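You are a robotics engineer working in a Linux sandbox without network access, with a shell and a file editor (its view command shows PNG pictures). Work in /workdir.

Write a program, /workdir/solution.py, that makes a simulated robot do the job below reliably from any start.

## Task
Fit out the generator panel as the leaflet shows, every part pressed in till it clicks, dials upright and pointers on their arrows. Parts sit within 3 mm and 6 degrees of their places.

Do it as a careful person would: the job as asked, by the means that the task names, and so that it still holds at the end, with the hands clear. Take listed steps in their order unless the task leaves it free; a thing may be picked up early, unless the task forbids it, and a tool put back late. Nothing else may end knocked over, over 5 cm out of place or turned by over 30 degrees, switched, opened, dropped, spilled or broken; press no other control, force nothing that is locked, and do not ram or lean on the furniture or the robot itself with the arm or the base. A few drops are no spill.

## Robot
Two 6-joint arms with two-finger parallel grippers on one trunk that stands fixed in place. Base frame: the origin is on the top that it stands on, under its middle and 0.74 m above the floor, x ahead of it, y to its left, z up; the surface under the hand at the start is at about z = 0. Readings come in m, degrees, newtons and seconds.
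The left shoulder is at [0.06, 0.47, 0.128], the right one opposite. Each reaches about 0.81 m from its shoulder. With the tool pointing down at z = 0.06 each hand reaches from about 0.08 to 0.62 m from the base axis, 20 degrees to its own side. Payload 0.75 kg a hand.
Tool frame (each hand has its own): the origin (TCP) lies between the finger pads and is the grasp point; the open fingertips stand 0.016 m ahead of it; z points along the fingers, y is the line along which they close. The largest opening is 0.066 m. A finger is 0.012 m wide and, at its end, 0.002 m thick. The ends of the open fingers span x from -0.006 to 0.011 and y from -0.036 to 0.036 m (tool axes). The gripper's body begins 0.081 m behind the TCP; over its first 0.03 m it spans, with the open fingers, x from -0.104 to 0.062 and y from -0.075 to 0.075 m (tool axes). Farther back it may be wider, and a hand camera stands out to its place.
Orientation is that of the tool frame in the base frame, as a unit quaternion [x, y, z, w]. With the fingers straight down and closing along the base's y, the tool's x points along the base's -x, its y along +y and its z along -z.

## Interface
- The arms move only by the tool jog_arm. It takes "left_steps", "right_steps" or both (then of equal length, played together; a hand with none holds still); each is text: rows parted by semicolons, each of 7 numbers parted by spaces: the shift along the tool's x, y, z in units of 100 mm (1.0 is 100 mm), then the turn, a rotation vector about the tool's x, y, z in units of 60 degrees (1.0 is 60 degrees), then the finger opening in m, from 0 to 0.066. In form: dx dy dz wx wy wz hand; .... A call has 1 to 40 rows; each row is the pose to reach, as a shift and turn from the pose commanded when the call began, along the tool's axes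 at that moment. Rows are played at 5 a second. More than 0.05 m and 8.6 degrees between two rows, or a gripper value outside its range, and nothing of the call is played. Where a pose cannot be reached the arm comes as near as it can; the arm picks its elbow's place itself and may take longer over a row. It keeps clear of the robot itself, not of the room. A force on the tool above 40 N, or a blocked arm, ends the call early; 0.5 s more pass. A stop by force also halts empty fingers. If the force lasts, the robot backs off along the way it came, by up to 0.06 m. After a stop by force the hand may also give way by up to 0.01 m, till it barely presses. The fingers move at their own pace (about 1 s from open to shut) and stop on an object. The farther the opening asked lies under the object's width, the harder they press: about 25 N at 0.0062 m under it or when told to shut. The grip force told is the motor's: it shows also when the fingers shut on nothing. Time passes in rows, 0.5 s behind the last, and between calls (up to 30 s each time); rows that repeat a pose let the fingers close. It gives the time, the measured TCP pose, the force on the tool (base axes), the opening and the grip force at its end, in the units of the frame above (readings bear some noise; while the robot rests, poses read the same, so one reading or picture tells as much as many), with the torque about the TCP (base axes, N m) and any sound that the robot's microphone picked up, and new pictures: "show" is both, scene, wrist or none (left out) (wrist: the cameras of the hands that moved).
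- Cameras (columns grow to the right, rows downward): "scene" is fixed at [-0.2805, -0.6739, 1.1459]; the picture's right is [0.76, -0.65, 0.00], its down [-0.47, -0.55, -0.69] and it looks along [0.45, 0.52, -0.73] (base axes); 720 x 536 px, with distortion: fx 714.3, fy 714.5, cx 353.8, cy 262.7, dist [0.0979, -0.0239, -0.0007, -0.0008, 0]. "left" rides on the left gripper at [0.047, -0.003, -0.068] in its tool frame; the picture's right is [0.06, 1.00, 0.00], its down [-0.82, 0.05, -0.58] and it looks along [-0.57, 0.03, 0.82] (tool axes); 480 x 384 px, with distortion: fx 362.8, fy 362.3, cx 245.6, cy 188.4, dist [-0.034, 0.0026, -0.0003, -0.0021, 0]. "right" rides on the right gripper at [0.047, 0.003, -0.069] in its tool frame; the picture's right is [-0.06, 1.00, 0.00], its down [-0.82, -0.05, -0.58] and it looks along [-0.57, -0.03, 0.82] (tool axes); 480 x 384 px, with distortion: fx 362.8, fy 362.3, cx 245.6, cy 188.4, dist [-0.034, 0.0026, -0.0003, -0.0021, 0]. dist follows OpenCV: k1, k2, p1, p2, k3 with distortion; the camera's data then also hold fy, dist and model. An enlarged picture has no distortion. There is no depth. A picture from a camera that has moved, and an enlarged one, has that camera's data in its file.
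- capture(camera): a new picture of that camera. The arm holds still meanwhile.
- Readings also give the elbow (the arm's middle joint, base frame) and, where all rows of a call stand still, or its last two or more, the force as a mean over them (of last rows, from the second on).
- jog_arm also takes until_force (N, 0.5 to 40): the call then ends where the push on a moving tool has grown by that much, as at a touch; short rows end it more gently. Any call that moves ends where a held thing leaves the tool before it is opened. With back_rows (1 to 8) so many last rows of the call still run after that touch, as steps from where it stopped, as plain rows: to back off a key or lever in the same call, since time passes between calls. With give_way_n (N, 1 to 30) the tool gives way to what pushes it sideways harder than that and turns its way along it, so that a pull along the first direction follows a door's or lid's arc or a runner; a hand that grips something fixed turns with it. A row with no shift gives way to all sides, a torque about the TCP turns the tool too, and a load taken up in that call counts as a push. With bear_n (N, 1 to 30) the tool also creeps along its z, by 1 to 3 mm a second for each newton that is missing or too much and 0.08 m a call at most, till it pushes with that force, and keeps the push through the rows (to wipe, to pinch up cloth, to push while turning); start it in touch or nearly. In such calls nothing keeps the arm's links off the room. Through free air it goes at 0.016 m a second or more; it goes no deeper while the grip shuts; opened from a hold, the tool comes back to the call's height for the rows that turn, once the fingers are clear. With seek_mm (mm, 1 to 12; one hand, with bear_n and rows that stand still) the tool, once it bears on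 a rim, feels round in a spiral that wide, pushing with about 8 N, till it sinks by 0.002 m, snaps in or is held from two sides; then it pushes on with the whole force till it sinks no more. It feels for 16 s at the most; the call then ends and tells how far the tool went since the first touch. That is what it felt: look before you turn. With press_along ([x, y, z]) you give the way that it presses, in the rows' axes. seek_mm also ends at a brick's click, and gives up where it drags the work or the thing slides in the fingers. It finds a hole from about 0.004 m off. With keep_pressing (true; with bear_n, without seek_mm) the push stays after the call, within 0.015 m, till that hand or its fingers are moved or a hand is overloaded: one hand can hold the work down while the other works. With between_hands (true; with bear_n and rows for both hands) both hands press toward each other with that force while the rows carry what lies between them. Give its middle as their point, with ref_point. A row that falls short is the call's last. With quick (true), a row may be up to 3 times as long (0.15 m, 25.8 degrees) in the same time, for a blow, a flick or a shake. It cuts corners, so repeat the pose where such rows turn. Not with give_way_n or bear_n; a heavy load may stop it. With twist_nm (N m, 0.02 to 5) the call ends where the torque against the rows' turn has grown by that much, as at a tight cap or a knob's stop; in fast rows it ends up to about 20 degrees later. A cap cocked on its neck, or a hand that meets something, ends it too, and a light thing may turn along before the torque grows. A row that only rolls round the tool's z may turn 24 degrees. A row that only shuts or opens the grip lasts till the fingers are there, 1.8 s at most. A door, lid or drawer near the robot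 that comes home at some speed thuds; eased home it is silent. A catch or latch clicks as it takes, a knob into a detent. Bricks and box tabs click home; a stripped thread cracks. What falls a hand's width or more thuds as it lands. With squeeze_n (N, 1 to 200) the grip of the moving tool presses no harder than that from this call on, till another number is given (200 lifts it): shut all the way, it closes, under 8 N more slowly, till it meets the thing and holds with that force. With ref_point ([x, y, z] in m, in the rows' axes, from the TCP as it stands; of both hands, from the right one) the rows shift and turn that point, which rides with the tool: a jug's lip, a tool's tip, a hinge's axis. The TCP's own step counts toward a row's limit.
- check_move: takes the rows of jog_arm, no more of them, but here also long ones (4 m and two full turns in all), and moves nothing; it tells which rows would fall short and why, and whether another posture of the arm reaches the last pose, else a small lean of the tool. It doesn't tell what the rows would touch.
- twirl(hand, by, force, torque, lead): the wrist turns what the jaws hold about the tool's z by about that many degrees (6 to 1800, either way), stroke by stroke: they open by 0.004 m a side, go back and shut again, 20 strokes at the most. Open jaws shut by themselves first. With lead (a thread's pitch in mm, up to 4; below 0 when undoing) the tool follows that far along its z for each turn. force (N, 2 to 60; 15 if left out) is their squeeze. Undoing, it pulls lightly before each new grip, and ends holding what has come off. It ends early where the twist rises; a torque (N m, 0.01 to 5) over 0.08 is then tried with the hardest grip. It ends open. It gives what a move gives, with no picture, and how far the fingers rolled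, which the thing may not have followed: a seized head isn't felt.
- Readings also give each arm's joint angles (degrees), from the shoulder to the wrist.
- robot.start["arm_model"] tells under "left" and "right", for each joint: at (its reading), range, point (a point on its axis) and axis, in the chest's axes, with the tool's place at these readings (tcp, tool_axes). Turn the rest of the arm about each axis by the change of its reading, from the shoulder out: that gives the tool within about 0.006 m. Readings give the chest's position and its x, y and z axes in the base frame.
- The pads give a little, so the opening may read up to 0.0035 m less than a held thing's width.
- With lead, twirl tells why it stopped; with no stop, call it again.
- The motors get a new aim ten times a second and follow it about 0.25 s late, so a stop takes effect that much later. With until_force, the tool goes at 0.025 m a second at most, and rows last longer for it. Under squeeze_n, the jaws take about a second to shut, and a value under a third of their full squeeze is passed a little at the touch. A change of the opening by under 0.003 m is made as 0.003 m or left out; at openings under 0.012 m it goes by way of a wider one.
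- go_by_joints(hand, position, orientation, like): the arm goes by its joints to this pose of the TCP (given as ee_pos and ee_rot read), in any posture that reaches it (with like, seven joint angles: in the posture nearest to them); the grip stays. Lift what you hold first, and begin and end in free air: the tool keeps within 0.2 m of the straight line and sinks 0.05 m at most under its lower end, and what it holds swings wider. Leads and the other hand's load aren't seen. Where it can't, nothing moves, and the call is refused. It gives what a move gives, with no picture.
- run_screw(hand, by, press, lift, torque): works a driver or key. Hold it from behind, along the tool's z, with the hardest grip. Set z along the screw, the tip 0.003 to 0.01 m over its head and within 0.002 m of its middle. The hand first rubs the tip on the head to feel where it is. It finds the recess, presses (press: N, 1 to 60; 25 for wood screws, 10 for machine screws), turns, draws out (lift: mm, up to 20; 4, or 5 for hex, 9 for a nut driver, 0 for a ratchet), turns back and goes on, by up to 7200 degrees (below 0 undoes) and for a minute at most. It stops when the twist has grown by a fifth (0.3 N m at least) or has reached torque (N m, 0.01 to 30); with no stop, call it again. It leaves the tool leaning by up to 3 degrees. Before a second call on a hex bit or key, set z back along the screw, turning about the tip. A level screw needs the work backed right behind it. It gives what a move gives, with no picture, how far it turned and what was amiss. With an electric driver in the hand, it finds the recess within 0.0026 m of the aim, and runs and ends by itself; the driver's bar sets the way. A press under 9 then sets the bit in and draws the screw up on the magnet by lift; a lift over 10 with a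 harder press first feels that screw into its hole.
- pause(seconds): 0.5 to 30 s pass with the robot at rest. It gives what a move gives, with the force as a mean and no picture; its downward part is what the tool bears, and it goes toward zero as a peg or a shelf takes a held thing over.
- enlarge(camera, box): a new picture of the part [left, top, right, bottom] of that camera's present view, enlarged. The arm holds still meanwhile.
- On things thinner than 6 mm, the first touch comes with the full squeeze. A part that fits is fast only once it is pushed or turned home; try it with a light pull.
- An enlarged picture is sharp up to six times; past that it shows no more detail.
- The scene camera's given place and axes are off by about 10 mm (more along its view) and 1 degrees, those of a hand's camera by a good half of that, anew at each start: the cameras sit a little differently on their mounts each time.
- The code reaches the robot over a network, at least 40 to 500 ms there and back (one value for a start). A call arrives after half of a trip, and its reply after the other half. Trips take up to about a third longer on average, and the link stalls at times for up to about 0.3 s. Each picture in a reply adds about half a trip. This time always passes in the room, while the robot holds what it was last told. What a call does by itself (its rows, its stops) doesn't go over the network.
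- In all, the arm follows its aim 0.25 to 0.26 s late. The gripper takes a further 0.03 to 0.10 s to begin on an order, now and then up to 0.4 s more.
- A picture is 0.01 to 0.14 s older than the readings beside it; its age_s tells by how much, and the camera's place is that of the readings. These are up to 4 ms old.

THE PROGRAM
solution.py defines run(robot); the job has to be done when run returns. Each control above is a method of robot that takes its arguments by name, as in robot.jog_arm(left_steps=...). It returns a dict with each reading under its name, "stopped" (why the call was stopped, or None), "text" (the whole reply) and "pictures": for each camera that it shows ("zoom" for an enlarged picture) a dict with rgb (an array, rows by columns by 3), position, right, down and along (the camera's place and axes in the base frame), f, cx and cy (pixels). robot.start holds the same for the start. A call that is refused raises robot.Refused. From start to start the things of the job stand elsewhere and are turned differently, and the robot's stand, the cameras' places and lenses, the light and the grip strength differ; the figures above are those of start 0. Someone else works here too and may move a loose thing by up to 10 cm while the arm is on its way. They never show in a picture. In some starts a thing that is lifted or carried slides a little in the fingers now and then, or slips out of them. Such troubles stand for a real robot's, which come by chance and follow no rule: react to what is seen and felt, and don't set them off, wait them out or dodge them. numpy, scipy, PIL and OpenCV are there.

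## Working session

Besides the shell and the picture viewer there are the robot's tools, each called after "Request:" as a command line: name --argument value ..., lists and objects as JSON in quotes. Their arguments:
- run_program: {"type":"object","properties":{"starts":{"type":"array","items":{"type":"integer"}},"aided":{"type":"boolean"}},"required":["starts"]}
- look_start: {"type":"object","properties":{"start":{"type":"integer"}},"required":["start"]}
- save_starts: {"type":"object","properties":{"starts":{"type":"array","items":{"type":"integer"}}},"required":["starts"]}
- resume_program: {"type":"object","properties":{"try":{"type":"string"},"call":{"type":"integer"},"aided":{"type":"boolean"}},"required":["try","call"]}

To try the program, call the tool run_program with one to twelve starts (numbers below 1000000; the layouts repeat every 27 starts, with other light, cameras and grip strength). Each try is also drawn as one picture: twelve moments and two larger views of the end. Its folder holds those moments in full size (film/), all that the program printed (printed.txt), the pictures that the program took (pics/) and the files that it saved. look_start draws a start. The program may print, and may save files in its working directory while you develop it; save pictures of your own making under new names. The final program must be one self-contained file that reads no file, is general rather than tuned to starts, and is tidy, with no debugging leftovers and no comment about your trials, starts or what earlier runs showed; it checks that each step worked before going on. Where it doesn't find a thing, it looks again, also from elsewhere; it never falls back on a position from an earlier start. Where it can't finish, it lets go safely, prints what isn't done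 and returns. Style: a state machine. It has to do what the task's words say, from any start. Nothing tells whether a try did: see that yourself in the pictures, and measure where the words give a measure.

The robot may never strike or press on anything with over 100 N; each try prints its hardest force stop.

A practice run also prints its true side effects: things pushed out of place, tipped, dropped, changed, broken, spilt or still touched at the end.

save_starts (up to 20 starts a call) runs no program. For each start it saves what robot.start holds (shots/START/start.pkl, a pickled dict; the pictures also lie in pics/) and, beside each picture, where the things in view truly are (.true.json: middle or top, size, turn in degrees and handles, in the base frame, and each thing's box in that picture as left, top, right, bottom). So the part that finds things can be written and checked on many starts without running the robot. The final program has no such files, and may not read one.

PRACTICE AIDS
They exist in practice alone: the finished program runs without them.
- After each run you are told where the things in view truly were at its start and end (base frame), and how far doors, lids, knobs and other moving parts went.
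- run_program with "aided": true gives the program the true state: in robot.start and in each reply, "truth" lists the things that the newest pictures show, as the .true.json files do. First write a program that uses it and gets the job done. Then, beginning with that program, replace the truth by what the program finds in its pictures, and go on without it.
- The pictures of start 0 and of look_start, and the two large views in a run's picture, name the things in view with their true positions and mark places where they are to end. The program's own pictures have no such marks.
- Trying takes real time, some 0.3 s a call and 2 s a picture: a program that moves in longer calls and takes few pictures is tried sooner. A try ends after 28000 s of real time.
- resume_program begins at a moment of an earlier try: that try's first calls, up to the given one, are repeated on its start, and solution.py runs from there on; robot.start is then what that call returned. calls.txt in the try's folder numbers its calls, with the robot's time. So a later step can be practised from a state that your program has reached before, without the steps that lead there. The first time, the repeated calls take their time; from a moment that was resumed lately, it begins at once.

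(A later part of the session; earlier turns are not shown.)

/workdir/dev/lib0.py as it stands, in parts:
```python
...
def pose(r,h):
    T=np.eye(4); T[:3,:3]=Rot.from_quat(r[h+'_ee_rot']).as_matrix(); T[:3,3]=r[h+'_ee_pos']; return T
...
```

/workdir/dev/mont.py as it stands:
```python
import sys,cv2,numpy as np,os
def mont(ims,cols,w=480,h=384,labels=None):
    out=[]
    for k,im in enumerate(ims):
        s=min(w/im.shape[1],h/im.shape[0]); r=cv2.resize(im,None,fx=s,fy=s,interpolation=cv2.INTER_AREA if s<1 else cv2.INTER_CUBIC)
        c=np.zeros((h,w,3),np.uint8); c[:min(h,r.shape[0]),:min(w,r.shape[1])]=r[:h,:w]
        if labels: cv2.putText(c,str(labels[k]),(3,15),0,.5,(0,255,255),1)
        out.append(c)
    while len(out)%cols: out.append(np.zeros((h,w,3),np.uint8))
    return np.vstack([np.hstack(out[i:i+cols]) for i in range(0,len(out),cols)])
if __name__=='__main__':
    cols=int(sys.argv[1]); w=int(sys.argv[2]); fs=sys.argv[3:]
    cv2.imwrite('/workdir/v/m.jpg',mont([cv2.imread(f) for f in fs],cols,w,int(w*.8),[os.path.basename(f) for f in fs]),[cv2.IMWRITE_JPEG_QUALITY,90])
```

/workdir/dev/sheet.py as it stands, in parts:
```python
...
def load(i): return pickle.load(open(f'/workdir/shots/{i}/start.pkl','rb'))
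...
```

Request:
run_program --starts '[12,14]' --aided true

```text
start 12: the program ran to its end; ended at 8 s after 26 calls; force stops 0; side effects: none; picture: runs/007_start12/film.png
truly, at the start (base frame, m): generator panel middle [0.328, 0.218, 0.033], turned -94.0 degrees; square speed meter middle [0.456, 0.513, 0.02], turned 91.0 degrees; round oil gauge middle [0.604, -0.156, 0.02], turned -141.0 degrees; alarm buzzer middle [0.043, 0.307, 0.017], turned 21.0 degrees; red mushroom button middle [0.161, 0.051, 0.024], turned 56.0 degrees; panel bulb middle [0.161, 0.585, 0.007], turned -156.0 degrees; panel bulb middle [0.47, 0.118, 0.007], turned -98.0 degrees; panel bulb middle [0.554, 0.439, 0.007], turned -53.0 degrees; panel bulb middle [0.235, -0.025, 0.007], turned -156.0 degrees; white lamp lens middle [0.285, -0.013, 0.014], turned 33.0 degrees; green lamp lens middle [0.491, 0.443, 0.014], turned -39.0 degrees; orange lamp lens middle [0.49, -0.075, 0.014], turned -122.0 degrees; red lamp lens middle [0.126, 0.246, 0.014], turned 1.0 degrees; blue push button middle [0.406, -0.114, 0.013], turned -18.0 degrees; green push button middle [0.106, 0.314, 0.013], turned -128.0 degrees; red push button middle [0.377, -0.011, 0.013], turned 165.0 degrees
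truly, at the end (base frame, m): generator panel middle [0.328, 0.218, 0.033], turned -94.0 degrees; square speed meter middle [0.456, 0.513, 0.02], turned 91.0 degrees; round oil gauge middle [0.604, -0.156, 0.02], turned -141.0 degrees; alarm buzzer middle [0.043, 0.307, 0.017], turned 21.0 degrees; red mushroom button middle [0.161, 0.051, 0.024], turned 56.0 degrees; panel bulb middle [0.161, 0.585, 0.007], turned -156.0 degrees; panel bulb middle [0.47, 0.118, 0.007], turned -98.0 degrees; panel bulb middle [0.554, 0.439, 0.007], turned -53.0 degrees; panel bulb middle [0.235, -0.025, 0.007], turned -156.0 degrees; white lamp lens middle [0.285, -0.013, 0.014], turned 33.0 degrees; green lamp lens middle [0.491, 0.443, 0.014], turned -39.0 degrees; orange lamp lens middle [0.49, -0.075, 0.014], turned -122.0 degrees; red lamp lens middle [0.126, 0.246, 0.014], turned 1.0 degrees; blue push button middle [0.406, -0.114, 0.013], turned -18.0 degrees; green push button middle [0.106, 0.314, 0.013], turned -128.0 degrees; red push button middle [0.377, -0.011, 0.013], turned 165.0 degrees

start 14: the program ran to its end; ended at 11 s after 26 calls; force stops 0; side effects: none; picture: runs/007_start14/film.png
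truly, at the start (base frame, m): generator panel middle [0.32, 0.11, 0.033], turned -90.0 degrees; square speed meter middle [0.436, 0.347, 0.02], turned 133.0 degrees; round oil gauge middle [0.28, -0.212, 0.02], turned 165.0 degrees; alarm buzzer middle [0.293, 0.351, 0.017], turned -171.0 degrees; red mushroom button middle [0.42, -0.145, 0.024], turned 39.0 degrees; panel bulb middle [0.47, 0.27, 0.007], turned 105.0 degrees; panel bulb middle [0.186, 0.027, 0.007], turned -163.0 degrees; panel bulb middle [0.257, 0.399, 0.007], turned -40.0 degrees; panel bulb middle [0.549, -0.185, 0.007], turned 16.0 degrees; white lamp lens middle [0.61, -0.179, 0.014], turned -173.0 degrees; green lamp lens middle [0.458, 0.489, 0.014], turned -60.0 degrees; orange lamp lens middle [0.27, -0.139, 0.014], turned -90.0 degrees; red lamp lens middle [0.516, 0.397, 0.014], turned 158.0 degrees; blue push button middle [0.148, -0.136, 0.013], turned 17.0 degrees; green push button middle [0.111, 0.115, 0.013], turned -85.0 degrees; red push button middle [0.495, -0.171, 0.013], turned -154.0 degrees
truly, at the end (base frame, m): generator panel middle [0.32, 0.11, 0.033], turned -90.0 degrees; square speed meter middle [0.436, 0.347, 0.02], turned 133.0 degrees; round oil gauge middle [0.28, -0.212, 0.02], turned 165.0 degrees; alarm buzzer middle [0.293, 0.351, 0.017], turned -171.0 degrees; red mushroom button middle [0.42, -0.145, 0.024], turned 39.0 degrees; panel bulb middle [0.47, 0.27, 0.007], turned 105.0 degrees; panel bulb middle [0.186, 0.027, 0.007], turned -163.0 degrees; panel bulb middle [0.257, 0.399, 0.007], turned -40.0 degrees; panel bulb middle [0.549, -0.185, 0.007], turned 16.0 degrees; white lamp lens middle [0.61, -0.179, 0.014], turned -173.0 degrees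; green lamp lens middle [0.458, 0.489, 0.014], turned -60.0 degrees; orange lamp lens middle [0.27, -0.139, 0.014], turned -90.0 degrees; red lamp lens middle [0.516, 0.397, 0.014], turned 158.0 degrees; blue push button middle [0.148, -0.136, 0.013], turned 17.0 degrees; green push button middle [0.111, 0.115, 0.013], turned -85.0 degrees; red push button middle [0.495, -0.171, 0.013], turned -154.0 degrees
```

```bash
cd /workdir; cat > dev/crop.py <<'E'
import pickle,cv2,sys,numpy as np
sys.path.insert(0,'dev')
from mont import mont
d=pickle.load(open(sys.argv[1],'rb'))
ims=[];L=[]
for t,z in d:
    ims.append(z['rgb'][:,:,::-1]);L.append('%d %s'%(len(L),t['name']))
cv2.imwrite('v/m.jpg',mont(ims,5,400,300,L))
E
python3 dev/crop.py runs/007_start12/data.pkl
```

```text
(no output)
```

View /workdir/v/m.jpg

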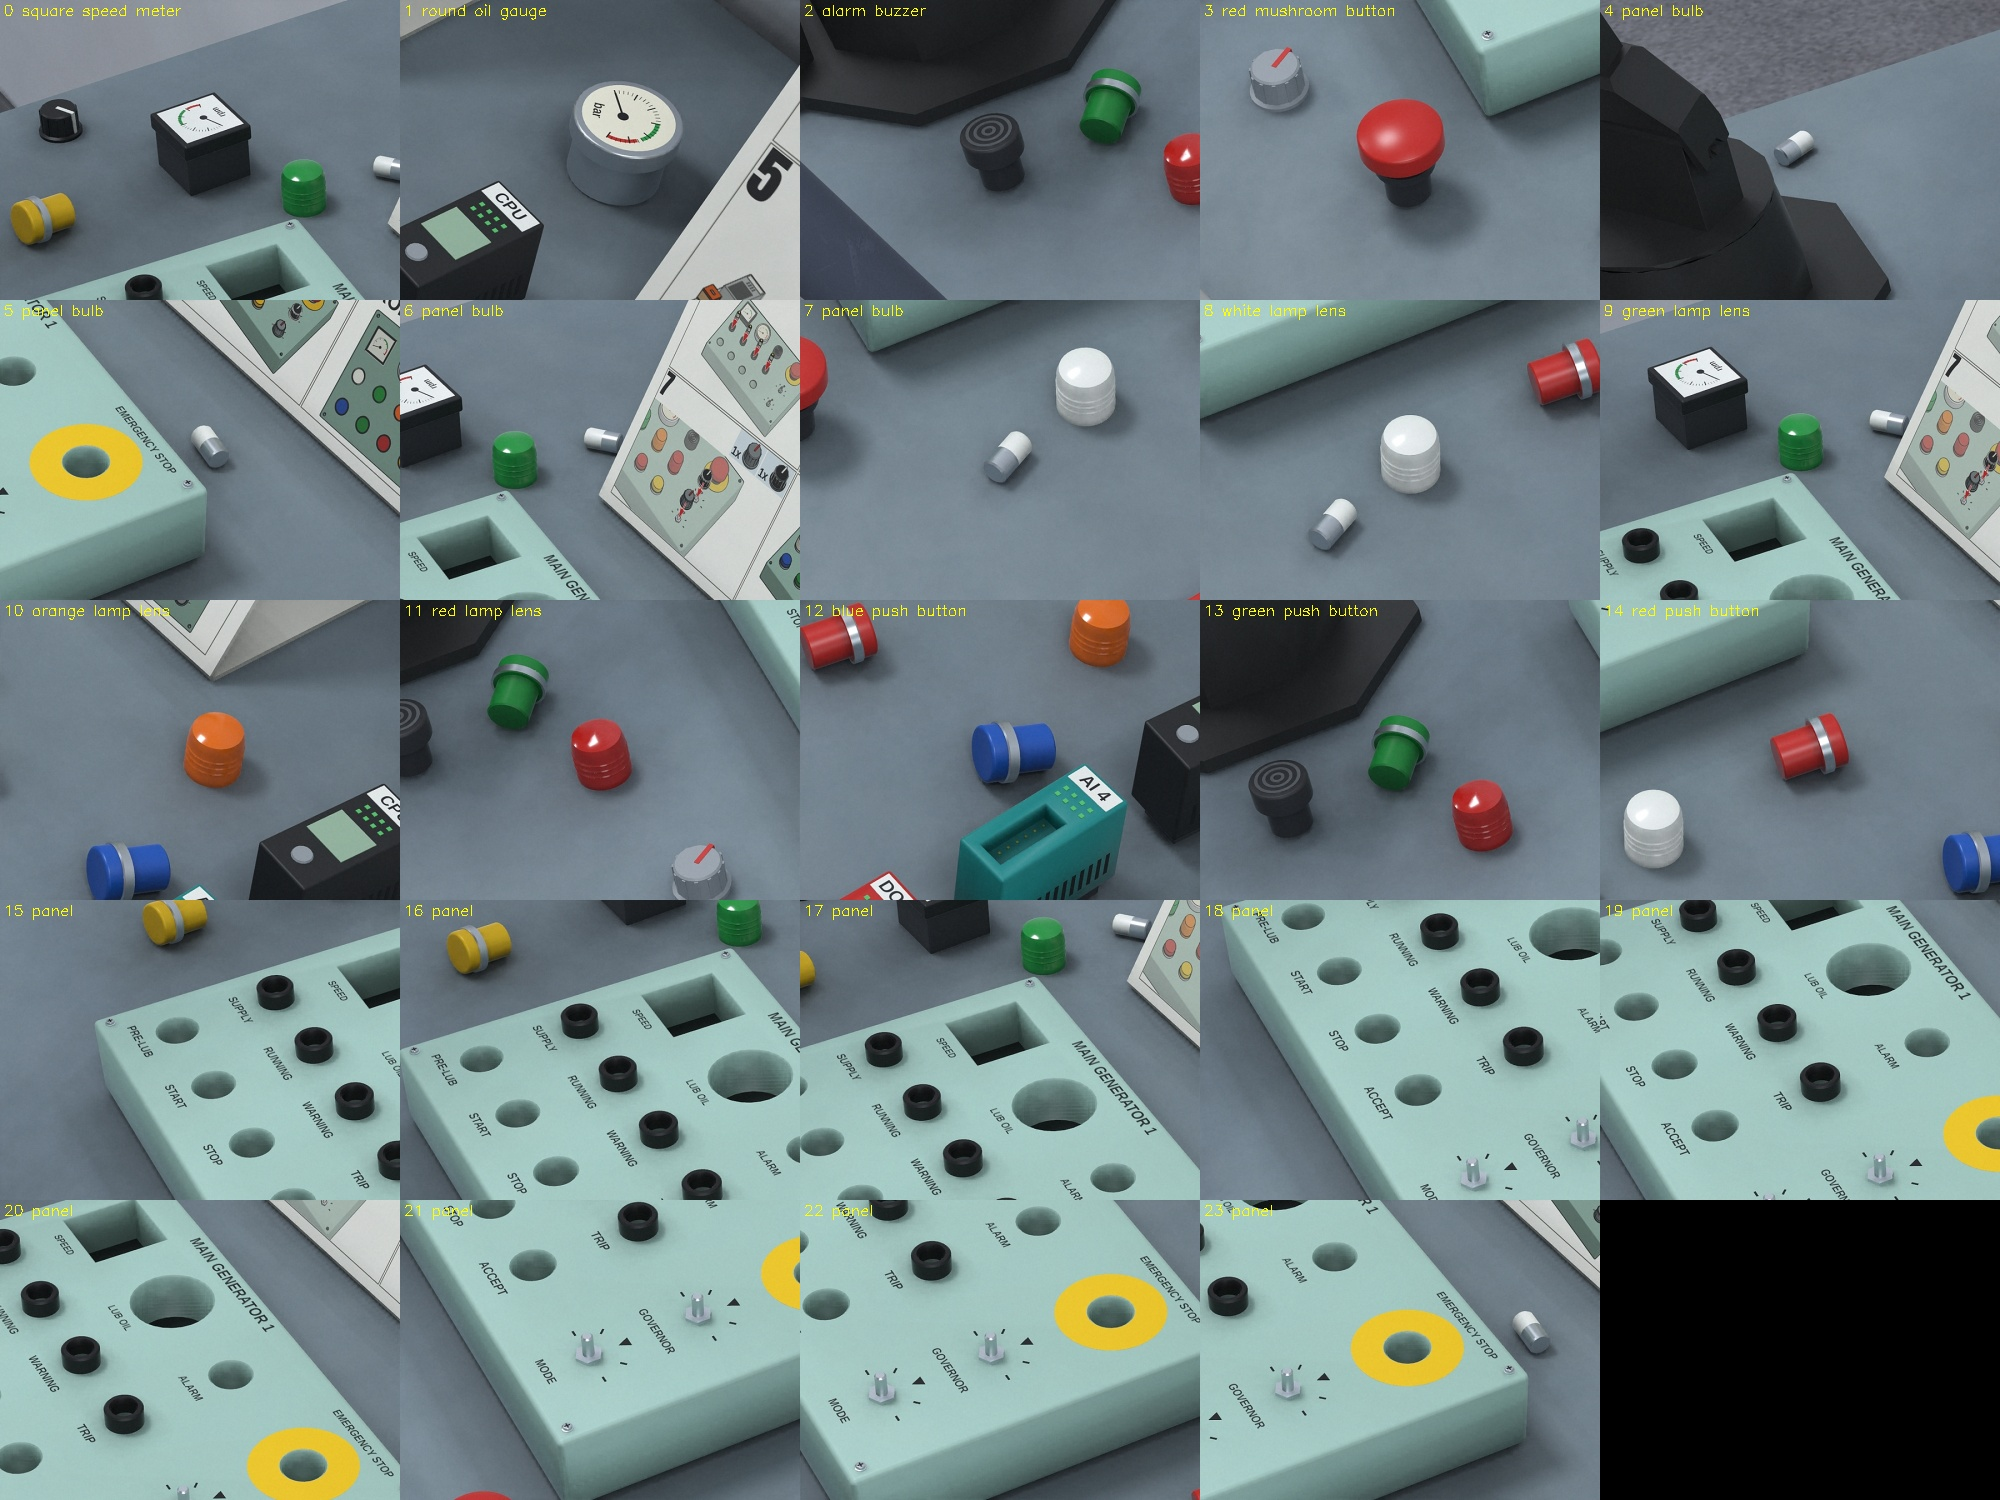

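```bash
cd /workdir; cat > dev/ortho.py <<'E'
import pickle,cv2,sys,numpy as np
sys.path.insert(0,'dev')
from mont import mont
def view(z,P,S=7,N=448,up=(0,0,1)):
    P=np.array(P,float); d=P-z['position']; D=np.linalg.norm(d); a=d/D
    r=np.cross(a,up); r/=np.linalg.norm(r); dn=np.cross(a,r)
    g=(np.mgrid[:N,:N]-N/2)/S/1000
    X=d+g[1][...,None]*r+g[0][...,None]*dn
    w=X@z['along']; u=z['f']*(X@z['right'])/w+z['cx']; v=z['f']*(X@z['down'])/w+z['cy']
    o=cv2.remap(z['rgb'][:,:,::-1],u.astype('f4'),v.astype('f4'),cv2.INTER_CUBIC)
    return o,np.degrees(np.arcsin(-a[2]))
def at(z,u,v,h):
    d=z['along']+z['right']*(u-z['cx'])/z['f']+z['down']*(v-z['cy'])/z['f']; return z['position']+d*(h-z['position'][2])/d[2]
if __name__=='__main__':
    d=pickle.load(open('runs/007_start12/data.pkl','rb')); k=1.8
    L=[(0,203,143,.02),(1,222,143,.02),(2,195,150,.017),(3,203,152,.024),(3,80,78,.009),(0,60,120,.009),(7,285,87,.014),(7,208,157,.007),(12,213,153,.013),(14,210,146,.013),(21,238,22,.056),(21,188,146,.057)]
    ims=[];lab=[]
    for i,u,v,h in L:
        z=d[i][1]; o,e=view(z,at(z,u*k,v*k,h))
        o=np.clip((o/255.)**.7*255,0,255).astype('u1')
        for j in range(-30,31,5):
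            cv2.line(o,(224+7*j,440),(224+7*j,447 if j%10 else 430),(0,255,255)); cv2.line(o,(0,224+7*j),(7 if j%10 else 16,224+7*j),(0,255,255))
        ims.append(o);lab.append('%s el %.1f'%(d[i][0]['name'],e))
    cv2.imwrite('v/m.jpg',mont(ims,4,448,448,lab),[1,92])
E
python3 dev/ortho.py
```

```text
(no output)
```

View /workdir/v/m.jpg

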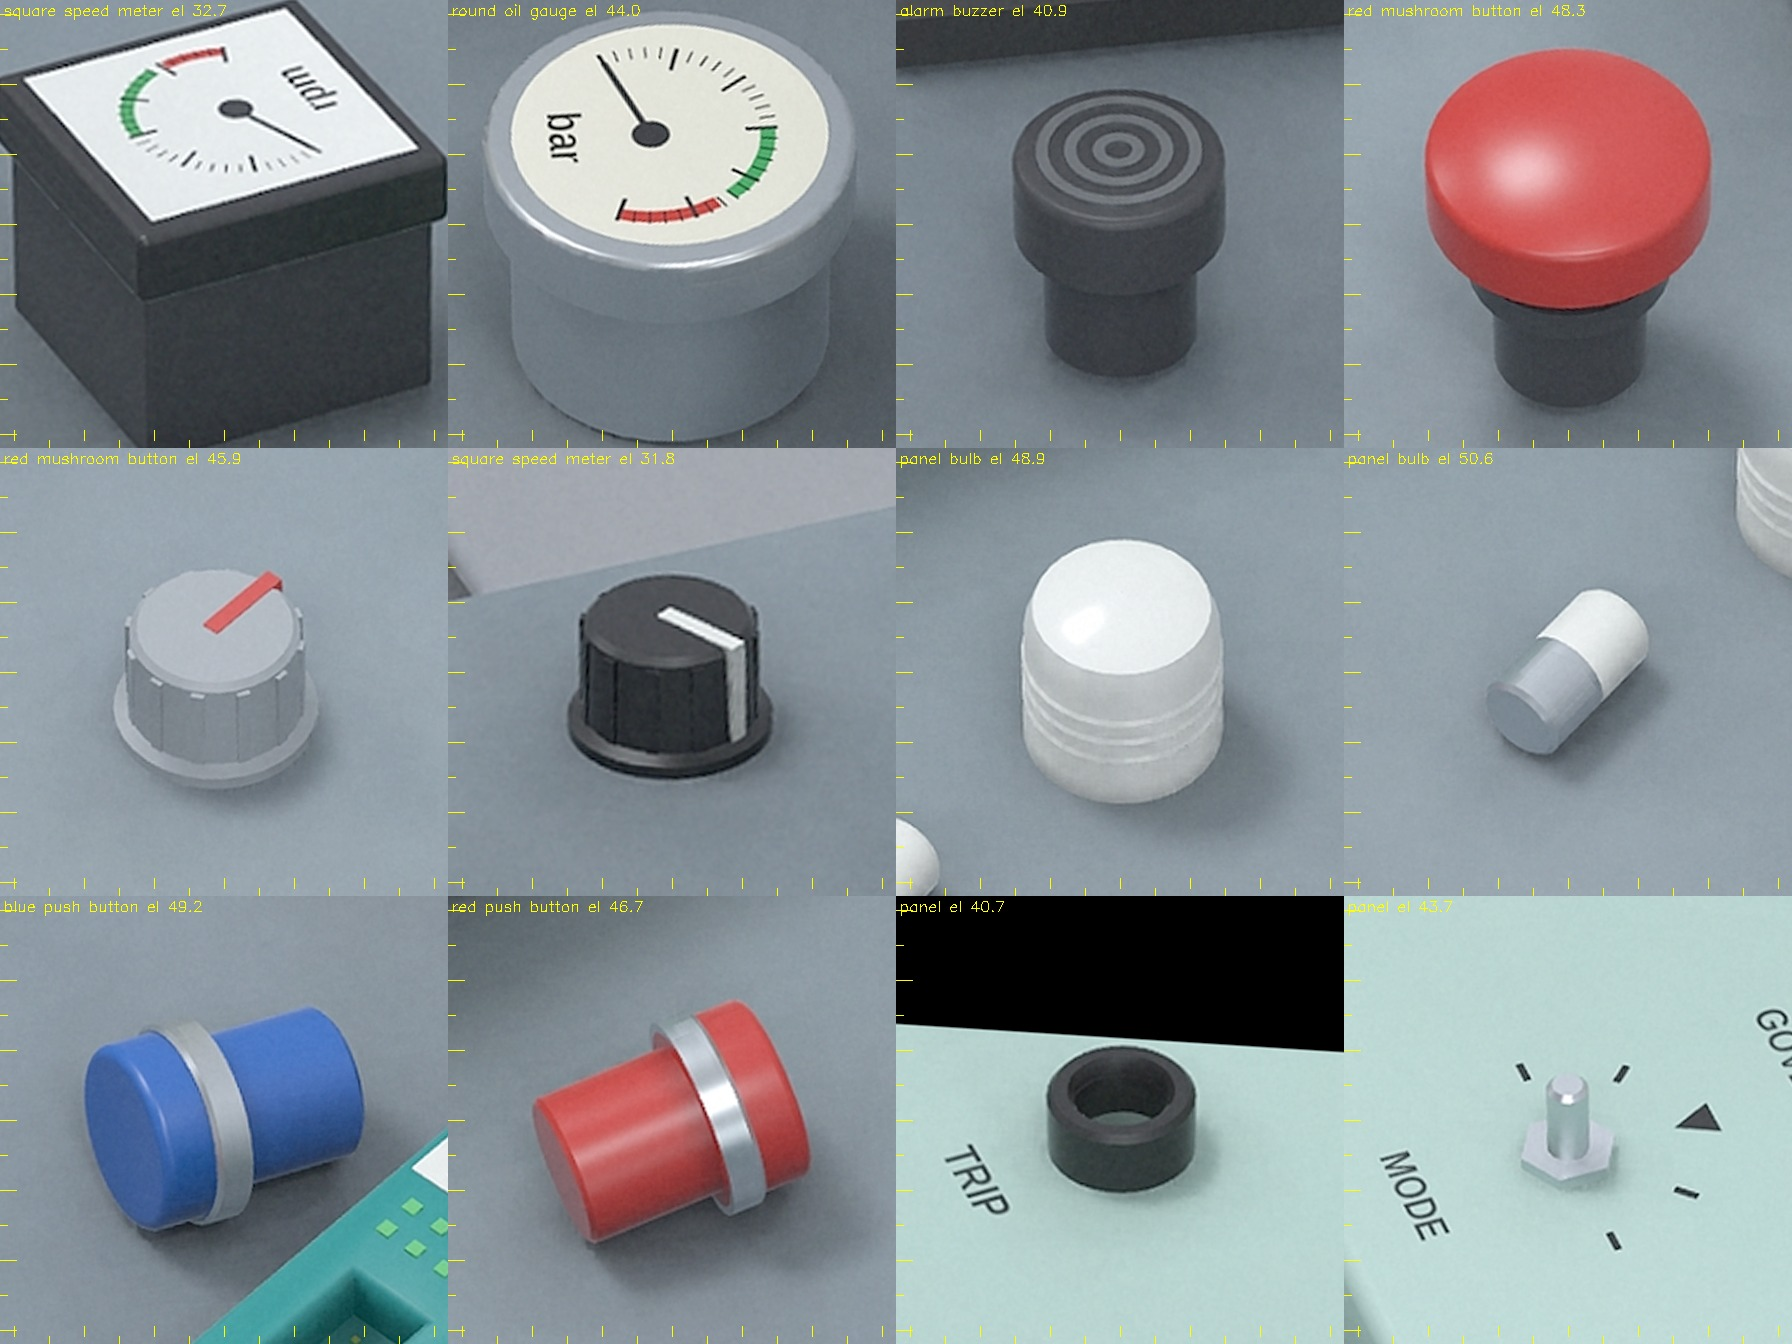

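```bash
cd /workdir
cat > dev/ptrack.py <<'E'
import numpy as np, cv2, pickle, sys
from scipy.spatial.transform import Rotation as Rot
from scipy.optimize import least_squares
def camT(z):
    T=np.eye(4); R=np.c_[z['right'],z['down'],z['along']]; u,_,v=np.linalg.svd(R); T[:3,:3]=u@v; T[:3,3]=z['position']; return T
CIRC=np.array([[-42,61,23.2],[31,61,11.9],[113,61,29],[-129,-65.5,11.9],[-73.5,-65.5,11.9],[-18,-65.5,11.9],[37.5,-65.5,11.9]],float)
SQ=np.array([-118,61,23.])
LAMP=[-129,-73.5,-18,37.5]
def model(C=CIRC,S=SQ):
    P=[];N=[];I=[]
    for k,(x,y,r) in enumerate(C):
        a=np.linspace(0,2*np.pi,24 if r<15 else 48,endpoint=False); n=np.c_[np.cos(a),np.sin(a)]
        P.append([x,y]+r*n);N.append(n);I+=[k]*len(a)
    t=np.linspace(-.85,.85,12)
    for n in np.array([[1,0],[0,1],[-1,0],[0,-1.]]):
        P.append(S[:2]+S[2]*(n+t[:,None]*[-n[1],n[0]]));N.append(np.tile(n,(12,1)));I+=[len(C)]*12
    P=np.vstack(P)/1000;N=np.vstack(N)
    return np.c_[P,np.zeros(len(P))],np.c_[N,np.zeros(len(P))],np.array(I)
def proj(z,T,P):
    X=P@T[:3,:3].T+T[:3,3]; return X[:,:2]/np.maximum(X[:,2:],1e-3)*z['f']+[z['cx'],z['cy']]
def upd(T,x):
    D=np.eye(4); D[:3,:3]=Rot.from_rotvec(x[:3]).as_matrix(); D[:3,3]=x[3:6]; return D@T
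def green(rgb):
    f=cv2.GaussianBlur(rgb.astype('f4'),(0,0),1); r,g,b=cv2.split(f)
    return ((g-r)/(g+10)>.08)&((g-b)/(g+10)>-.02)&(g>70)
def rectify(z,T,img,S,W,H):
    gx,gy=np.meshgrid((np.arange(int(W*S))+.5)/S-W/2,H/2-(np.arange(int(H*S))+.5)/S)
    uv=proj(z,T,np.c_[gx.ravel(),gy.ravel(),0*gx.ravel()]/1000).reshape(*gx.shape,2).astype('f4')
    return cv2.remap(img,uv[...,0],uv[...,1],cv2.INTER_LINEAR)
def templ(S,W,H):
    gx,gy=np.meshgrid((np.arange(int(W*S))+.5)/S-W/2,H/2-(np.arange(int(H*S))+.5)/S)
    m=(abs(gx)<160)&(abs(gy)<105)
    for x,y,r in list(CIRC)+[(x,-5,11) for x in LAMP]: m&=np.hypot(gx-x,gy-y)>r
    m&=np.maximum(abs(gx-SQ[0]),abs(gy-SQ[1]))>SQ[2]
    return m.astype('f4')*2-1
def coarse(z,T):
    g=green(z['rgb']).astype('f4')*2-1
    dark=(z['rgb'].max(2)<60).astype('u1'); dark=cv2.morphologyEx(dark,cv2.MORPH_OPEN,np.ones((5,5)))
    n,l=cv2.connectedComponents(dark); g[np.isin(l,[k for k in (l[-40,3],l[-40,-3]) if k])]=0
    t=templ(.5,360,250); best=None
    for a in (-4,-2,0,2,4):
      for dz in (-.02,-.01,0,.01,.02):
        D=np.eye(4); D[:3,:3]=Rot.from_euler('z',a,degrees=True).as_matrix(); D[2,3]=dz
        r=rectify(z,T@D,g,.5,440,330); c=cv2.matchTemplate(r,t,cv2.TM_CCORR)/np.abs(r).sum(); _,m,_,p=cv2.minMaxLoc(c)
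        if best is None or m>best[0]:
            E=np.eye(4); E[:2,3]=[(p[0]-20)*.002,-(p[1]-20)*.002]; best=m,T@D@E
    return best[1]
def edges(z,T,rad,P,N):
    im=z['rgb'].astype('f4'); ch=im[...,2]*.5+im[...,1]*.5; G=green(z['rgb']).astype('f4')
    p=proj(z,T,P); t=proj(z,T,P+1e-4*np.cross([0,0,1],N))-p; t/=np.linalg.norm(t,axis=1)[:,None]; n=np.c_[t[:,1],-t[:,0]]
    n*=np.sign(((proj(z,T,P+1e-4*N)-p)*n).sum(1))[:,None]
    s=np.arange(-rad-2,rad+2.01,.5); q=(p[:,None]+s[None,:,None]*n[:,None]).astype('f4')
    v=cv2.remap(cv2.GaussianBlur(ch,(0,0),.6),q[...,0],q[...,1],cv2.INTER_CUBIC); g=cv2.remap(G,q[...,0],q[...,1],cv2.INTER_LINEAR)
    d=np.zeros_like(v); d[:,1:-1]=v[:,2:]-v[:,:-2]; d*=np.roll(g,-5,1)>.5; d[:,:4]=0; d[:,-5:]=0
    k=d.argmax(1); i=np.arange(len(k)); a,b,c=d[i,k-1],d[i,k],d[i,np.minimum(k+1,len(s)-1)]
    off=s[k]+.5*(a-c)/(2*(a-2*b+c)-1e-6)
    ok=(b>4)&(a>0)&(c>0)&(p>4).all(1)&(p<[475,379]).all(1)
    return ok,p+off[:,None]*n,n
def fit(z,T,rads=(14,10,6,4,3,3),M=None):
    P,N,I=M or model()
    for rad in rads:
        ok,q,n=edges(z,T,rad,P,N)
        if ok.sum()<15: return None
        f=lambda x:((proj(z,upd(T,x),P[ok])-q[ok])*n[ok]).sum(1)
        r=least_squares(f,np.zeros(6),loss='cauchy',f_scale=rad/8,x_scale=[1,1,1,.2,.2,.2]); T=upd(T,r.x)
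    good=abs(r.fun)<1
    return T,np.where(ok)[0][good],q[ok][good],n[ok][good],r.fun[good].std()
if __name__=='__main__':
    PP={3:(.32,.11,-90),4:(.32,.11,-90),14:(.32,.11,-90),10:(.261,.108,-92)}
    out={}
    for st,(x,y,a) in PP.items():
        W=np.eye(4); W[:3,:3]=Rot.from_euler('z',a,degrees=True).as_matrix(); W[:3,3]=[x,y,.05]; out[st]=[]
        for k,(h,r,z) in enumerate(pickle.load(open(f'runs/006_start{st}/data.pkl','rb'))):
            T0=np.linalg.inv(camT(z))@W; res=fit(z,coarse(z,T0))
            if res is None: print(st,k,'fail'); continue
            C=W@np.linalg.inv(res[0]); e=(C[:3,3]-z['position'])*1000; w=Rot.from_matrix(C[:3,:3]@camT(z)[:3,:3].T).as_rotvec(degrees=True)
            if st==3: print(st,k,h,len(res[1]),'%.2f'%res[4],e.round(1),w.round(2))
            out[st].append(dict(h=h,r=r,z={a:b for a,b in z.items() if a!='rgb'},res=res,W=W,k=k))
    pickle.dump(out,open('dev/pnp.pkl','wb'))
E
python3 dev/ptrack.py
```

```text
3 0 left 208 0.37 [ 6.8 -0.3 -3.6] [-0.48  1.1  -2.  ]
3 1 left 198 0.37 [ 3.3 -2.8 -5.6] [-0.72  0.64 -1.87]
3 2 left 175 0.41 [ 2.5 -1.6 -7.8] [-0.71  1.27 -1.8 ]
3 3 left 156 0.43 [ 3.1 -4.3 -5.3] [-0.6   0.78 -1.85]
3 4 left 213 0.36 [ 3.4 -3.7 -4.5] [-0.52  0.29 -1.87]
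3 5 left 168 0.34 [ 2.9  3.6 -6.3] [-1.07  0.22 -1.87]
3 6 left 171 0.37 [ 4.  -2.  -5.4] [-0.81  0.76 -1.88]
3 7 left 121 0.41 [ 4.1  4.3 -5.7] [-1.59  0.61 -2.08]
3 8 left 128 0.46 [ 7.3 -2.5 -4.9] [-0.66  1.33 -1.75]
3 9 left 125 0.42 [ 9.7  1.5 -3.1] [-0.74  1.56 -1.93]
3 10 left 134 0.43 [ 2.4 -2.3 -6.4] [-0.61  0.58 -1.7 ]
3 11 left 226 0.31 [8.6 3.8 0.4] [ 0.17  1.7  -1.69]
3 12 left 163 0.42 [ 7.9  1.9 -3.7] [-0.62  1.12 -1.96]
3 13 left 235 0.33 [ 0.7 -6.9 -1.8] [-0.5  -0.96 -1.5 ]
3 14 left 92 0.40 [ 5.7 -4.1 -4.4] [-0.38  0.78 -1.68]
3 15 left 89 0.39 [ 4.8 -4.8 -4.1] [-0.1   0.55 -1.56]
3 16 left 87 0.37 [ 5.  -5.  -4.1] [-0.1   0.54 -1.59]
3 17 left 84 0.42 [ 4.6 -5.  -4.3] [-0.04  0.46 -1.55]
3 18 left 87 0.46 [ 4.8 -4.8 -3.8] [-0.08  0.56 -1.54]
3 19 left 83 0.41 [ 5.2 -4.7 -4.3] [-0.17  0.6  -1.6 ]
3 20 left 79 0.39 [ 5.  -5.  -3.7] [-0.04  0.68 -1.59]
3 21 left 85 0.36 [ 4.6 -5.  -3.9] [-0.04  0.56 -1.55]
3 22 left 87 0.44 [ 5.1 -4.7 -3.8] [-0.1   0.68 -1.55]
3 23 left 88 0.41 [ 5.2 -4.7 -4.3] [-0.11  0.5  -1.59]
3 24 left 87 0.40 [ 4.9 -4.7 -3.8] [-0.1   0.48 -1.56]
3 25 left 90 0.36 [ 5.1 -4.4 -3.8] [-0.14  0.59 -1.63]
3 26 left 93 0.39 [ 4.7 -4.7 -3.8] [-0.07  0.48 -1.56]
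3 27 left 84 0.38 [ 4.8 -5.1 -3.5] [ 0.02  0.46 -1.57]
3 28 right 143 0.39 [-0.8 10.7 -4.1] [ 1.55  0.18 -3.67]
3 29 right 113 0.22 [-11.5  -2.6  -4.6] [ 0.86  0.84 -3.7 ]
3 30 right 185 0.28 [-3.8  9.9 -0.4] [ 2.44  1.68 -3.28]
3 31 right 144 0.27 [-10.5  -0.6  -6. ] [ 1.86  0.66 -3.53]
3 32 right 40 0.31 [-4.6 14.2 -8.7] [-1.04 -1.6  -4.12]
3 33 right 128 0.34 [ 4.2  9.1 -1. ] [ 1.73  0.64 -3.51]
3 34 right 85 0.40 [ 4.3  9.2 -1.7] [ 1.3   0.6  -3.52]
3 35 right 236 0.33 [-6.   8.  -4.3] [ 1.77  0.43 -3.51]
3 36 right 223 0.31 [-7.8  6.4 -5.8] [ 1.75 -0.14 -3.48]
3 37 right 44 0.28 [ 7.4  5.4 -0.8] [ 1.1   0.21 -3.6 ]
3 38 right 130 0.31 [ 5.4  7.3 -1. ] [ 2.13  0.7  -3.37]
3 39 right 110 0.30 [4.9 8.6 0.7] [ 1.36  1.04 -3.53]
3 40 right 228 0.31 [-7.8  6.9 -5.3] [ 1.81  0.28 -3.56]
3 41 right 157 0.32 [ 1.4 10.7 -1. ] [ 2.37  0.88 -3.47]
3 42 right 151 0.36 [-3.4 10.9 -4.5] [ 1.66  0.41 -3.75]
3 43 right 85 0.36 [-4.1 11.9 -4.8] [ 1.42  0.16 -3.88]
3 44 right 85 0.44 [-5.  12.1 -5.1] [ 1.4  -0.11 -3.98]
3 45 right 84 0.40 [-4.9 12.2 -5. ] [ 1.41 -0.04 -4.  ]
3 46 right 89 0.40 [-4.9 12.  -5. ] [ 1.42 -0.08 -3.91]
3 47 right 86 0.43 [-4.1 12.1 -4.5] [ 1.34  0.09 -3.9 ]
3 48 right 81 0.38 [-4.2 12.  -4.4] [ 1.42  0.14 -3.84]
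3 49 right 92 0.39 [-4.5 12.  -4.7] [ 1.44  0.07 -3.93]
3 50 right 84 0.36 [-4.5 12.  -4.9] [ 1.52  0.17 -3.89]
3 51 right 82 0.42 [-4.2 11.7 -4.9] [ 1.52  0.15 -3.91]
3 52 right 80 0.41 [-4.4 12.1 -4.7] [ 1.36  0.07 -3.94]
3 53 right 84 0.39 [-4.1 11.5 -4.6] [ 1.39  0.1  -3.86]
3 54 right 88 0.40 [-3.8 11.2 -4.1] [ 1.5   0.25 -3.81]
3 55 right 92 0.37 [-4.4 12.1 -4.4] [ 1.45  0.13 -3.96]
```

```bash
cd /workdir; cat > dev/kin.py <<'E'
import numpy as np
from scipy.spatial.transform import Rotation as Rot
SG={'left':-1,'right':1}
def Ry(a): c,s=np.cos(a),np.sin(a); return np.array([[c,0,s],[0,1,0],[-s,0,c]])
def Rz(a): c,s=np.cos(a),np.sin(a); return np.array([[c,-s,0],[s,c,0],[0,0,1]])
U=np.array([.05955,0,.3]);F=.3;H=.1998
def qread(r,h):
    q=np.radians(np.delete(r[h+'_joint angles'],2)); q[[0,3,5]]*=SG[h]; return q
def chain(h,q):
    o=np.array([.06,-.47*SG[h],.128]); R1=Rz(q[0]); R2=R1@Ry(q[1]); e=o+R2@U; R3=R2@Ry(q[2]); w=e+F*R3[:,2]; R4=R3@Rz(q[3]); R5=R4@Ry(q[4]); R6=R5@Rz(q[5])
    T=np.eye(4); T[:3,:3]=R6; T[:3,3]=w+H*R6[:,2]
    return T,np.array([o,o,e,w,w,w]),np.array([[0,0,1],R1[:,1],R1[:,1],R3[:,2],R4[:,1],R6[:,2]])
def fk(h,q): return chain(h,q)[0]
def jac(h,q):
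    T,P,A=chain(h,q); return np.vstack([np.cross(A,T[:3,3]-P).T,A.T])
def diff(A,B): return np.r_[A[:3,3]-B[:3,3],Rot.from_matrix(A[:3,:3]@B[:3,:3].T).as_rotvec()]
def ikn(h,T,q):
    q=q.copy()
    for i in range(20): q+=np.linalg.solve(jac(h,q),diff(T,fk(h,q)))
    return q
E
cat > dev/ba.py <<'E'
import sys; sys.path.insert(0,'dev')
from ptrack import *; import ptrack
from kin import *; from lib0 import pose
out=pickle.load(open('dev/pnp.pkl','rb'))
np.set_printoptions(suppress=True,precision=2,linewidth=160)
for st in (3,4):
  for h in SG:
    L=[o for o in out[st] if o['h']==h]
    d=np.array([diff(pose(o['r'],h),fk(h,qread(o['r'],h))) for o in L]); d[:,:3]*=1000; d[:,3:]*=57.3
    print(st,h,'ee-fk',d.mean(0),d.std(0))
    M=[np.linalg.inv(pose(o['r'],h))@camT(o['z']) for o in L]; d=np.array([diff(m,M[0]) for m in M]); d[:,:3]*=1000; d[:,3:]*=57.3
    print('   mount',M[0][:3,3]*1000,d.std(0))
    M=[np.linalg.inv(fk(h,qread(o['r'],h)))@camT(o['z']) for o in L]; d=np.array([diff(m,M[0]) for m in M]); d[:,:3]*=1000; d[:,3:]*=57.3
    print('   mount fk',M[0][:3,3]*1000,d.std(0))
# bundle adjust panel
obs=[(st,o) for st in out for o in out[st] if o['k']%28<15 and len(o['res'][1])>100]
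keys=sorted({(st,o['h']) for st,o in obs})
from scipy.sparse import lil_matrix
def res(x,sp=False):
    C=CIRC+x[:21].reshape(7,3); S=SQ+x[21:24]; P,N,I=model(C,S); R=[];rows=[]
    for j,(st,o) in enumerate(obs):
        T,idx,q,n,_=o['res']; k=24+3*keys.index((st,o['h'])); z=dict(o['z']); z['f']*=1+x[k]/100; z['cx']+=x[k+1]; z['cy']+=x[k+2]
        b=24+3*len(keys)+6*j; R.append(((proj(z,upd(T,x[b:b+6]/100),P[idx])-q)*n).sum(1))
    return np.r_[np.concatenate(R),x[:24]*.5]
x0=np.zeros(24+3*len(keys)+6*len(obs))
n=len(res(x0)); S=lil_matrix((n,len(x0))); S[:,:24]=1; r0=0
for j,(st,o) in enumerate(obs):
    m=len(o['res'][1]); k=24+3*keys.index((st,o['h'])); b=24+3*len(keys)+6*j; S[r0:r0+m,k:k+3]=1; S[r0:r0+m,b:b+6]=1; r0+=m
r=least_squares(res,x0,jac_sparsity=S,x_scale='jac',loss='soft_l1',f_scale=.3,max_nfev=40)
print(res(x0).std(),r.fun.std()); print(CIRC+r.x[:21].reshape(7,3),SQ+r.x[21:24]); print(keys); print(r.x[24:24+3*len(keys)].reshape(-1,3))
E
time python3 dev/ba.py
```

```text
3 left ee-fk [ 0.   -0.1   0.15 -0.03 -0.02  0.06] [0.24 0.22 0.24 0.09 0.05 0.06]
   mount [ 46.68  -2.68 -68.55] [0.29 0.26 0.2  0.06 0.06 0.04]
   mount fk [ 46.67  -2.61 -68.75] [0.34 0.28 0.21 0.04 0.05 0.04]
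3 right ee-fk [ 0.1   0.07  0.2   0.05 -0.02 -0.04] [0.22 0.2  0.32 0.07 0.06 0.06]
   mount [ 46.2    3.07 -69.58] [0.21 0.25 0.46 0.06 0.06 0.03]
   mount fk [ 46.26   2.87 -70.17] [0.27 0.31 0.53 0.06 0.07 0.05]
4 left ee-fk [ 0.03 -0.03  0.11 -0.03 -0.02  0.05] [0.18 0.27 0.31 0.06 0.05 0.07]
   mount [ 47.3   -2.81 -68.26] [0.34 0.21 0.18 0.05 0.04 0.05]
   mount fk [ 47.27  -3.03 -68.22] [0.33 0.24 0.28 0.04 0.05 0.06]
4 right ee-fk [ 0.1   0.06  0.06  0.02 -0.04 -0.06] [0.23 0.19 0.33 0.06 0.06 0.06]
   mount [ 46.66   2.69 -69.3 ] [0.26 0.2  0.46 0.05 0.14 0.05]
   mount fk [ 46.82   3.11 -69.32] [0.3  0.29 0.48 0.06 0.13 0.05]
0.3611629976124023 0.26847159267125903
[[ -42.04   61.35   23.47]
 [  30.57   61.21   11.85]
 [ 113.01   61.01   28.69]
 [-128.58  -65.61   11.79]
 [ -73.19  -65.64   11.76]
 [ -17.9   -65.65   11.81]
 [  37.36  -65.66   11.82]] [-118.23   61.04   22.81]
[(3, 'left'), (3, 'right'), (4, 'left'), (4, 'right'), (10, 'left'), (10, 'right'), (14, 'left'), (14, 'right')]
[[-0.75  0.91 -0.8 ]
 [-1.27 -0.16 -1.73]
 [-1.37  0.93 -0.48]
 [-1.11 -1.19 -2.46]
 [-1.01  0.44 -1.88]
 [-0.52  0.05 -1.11]
 [ 0.05  0.16  0.57]
 [-0.69 -0.82 -0.31]]
real	0m7.703s
user	0m13.205s
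sys	0m0.158s
```

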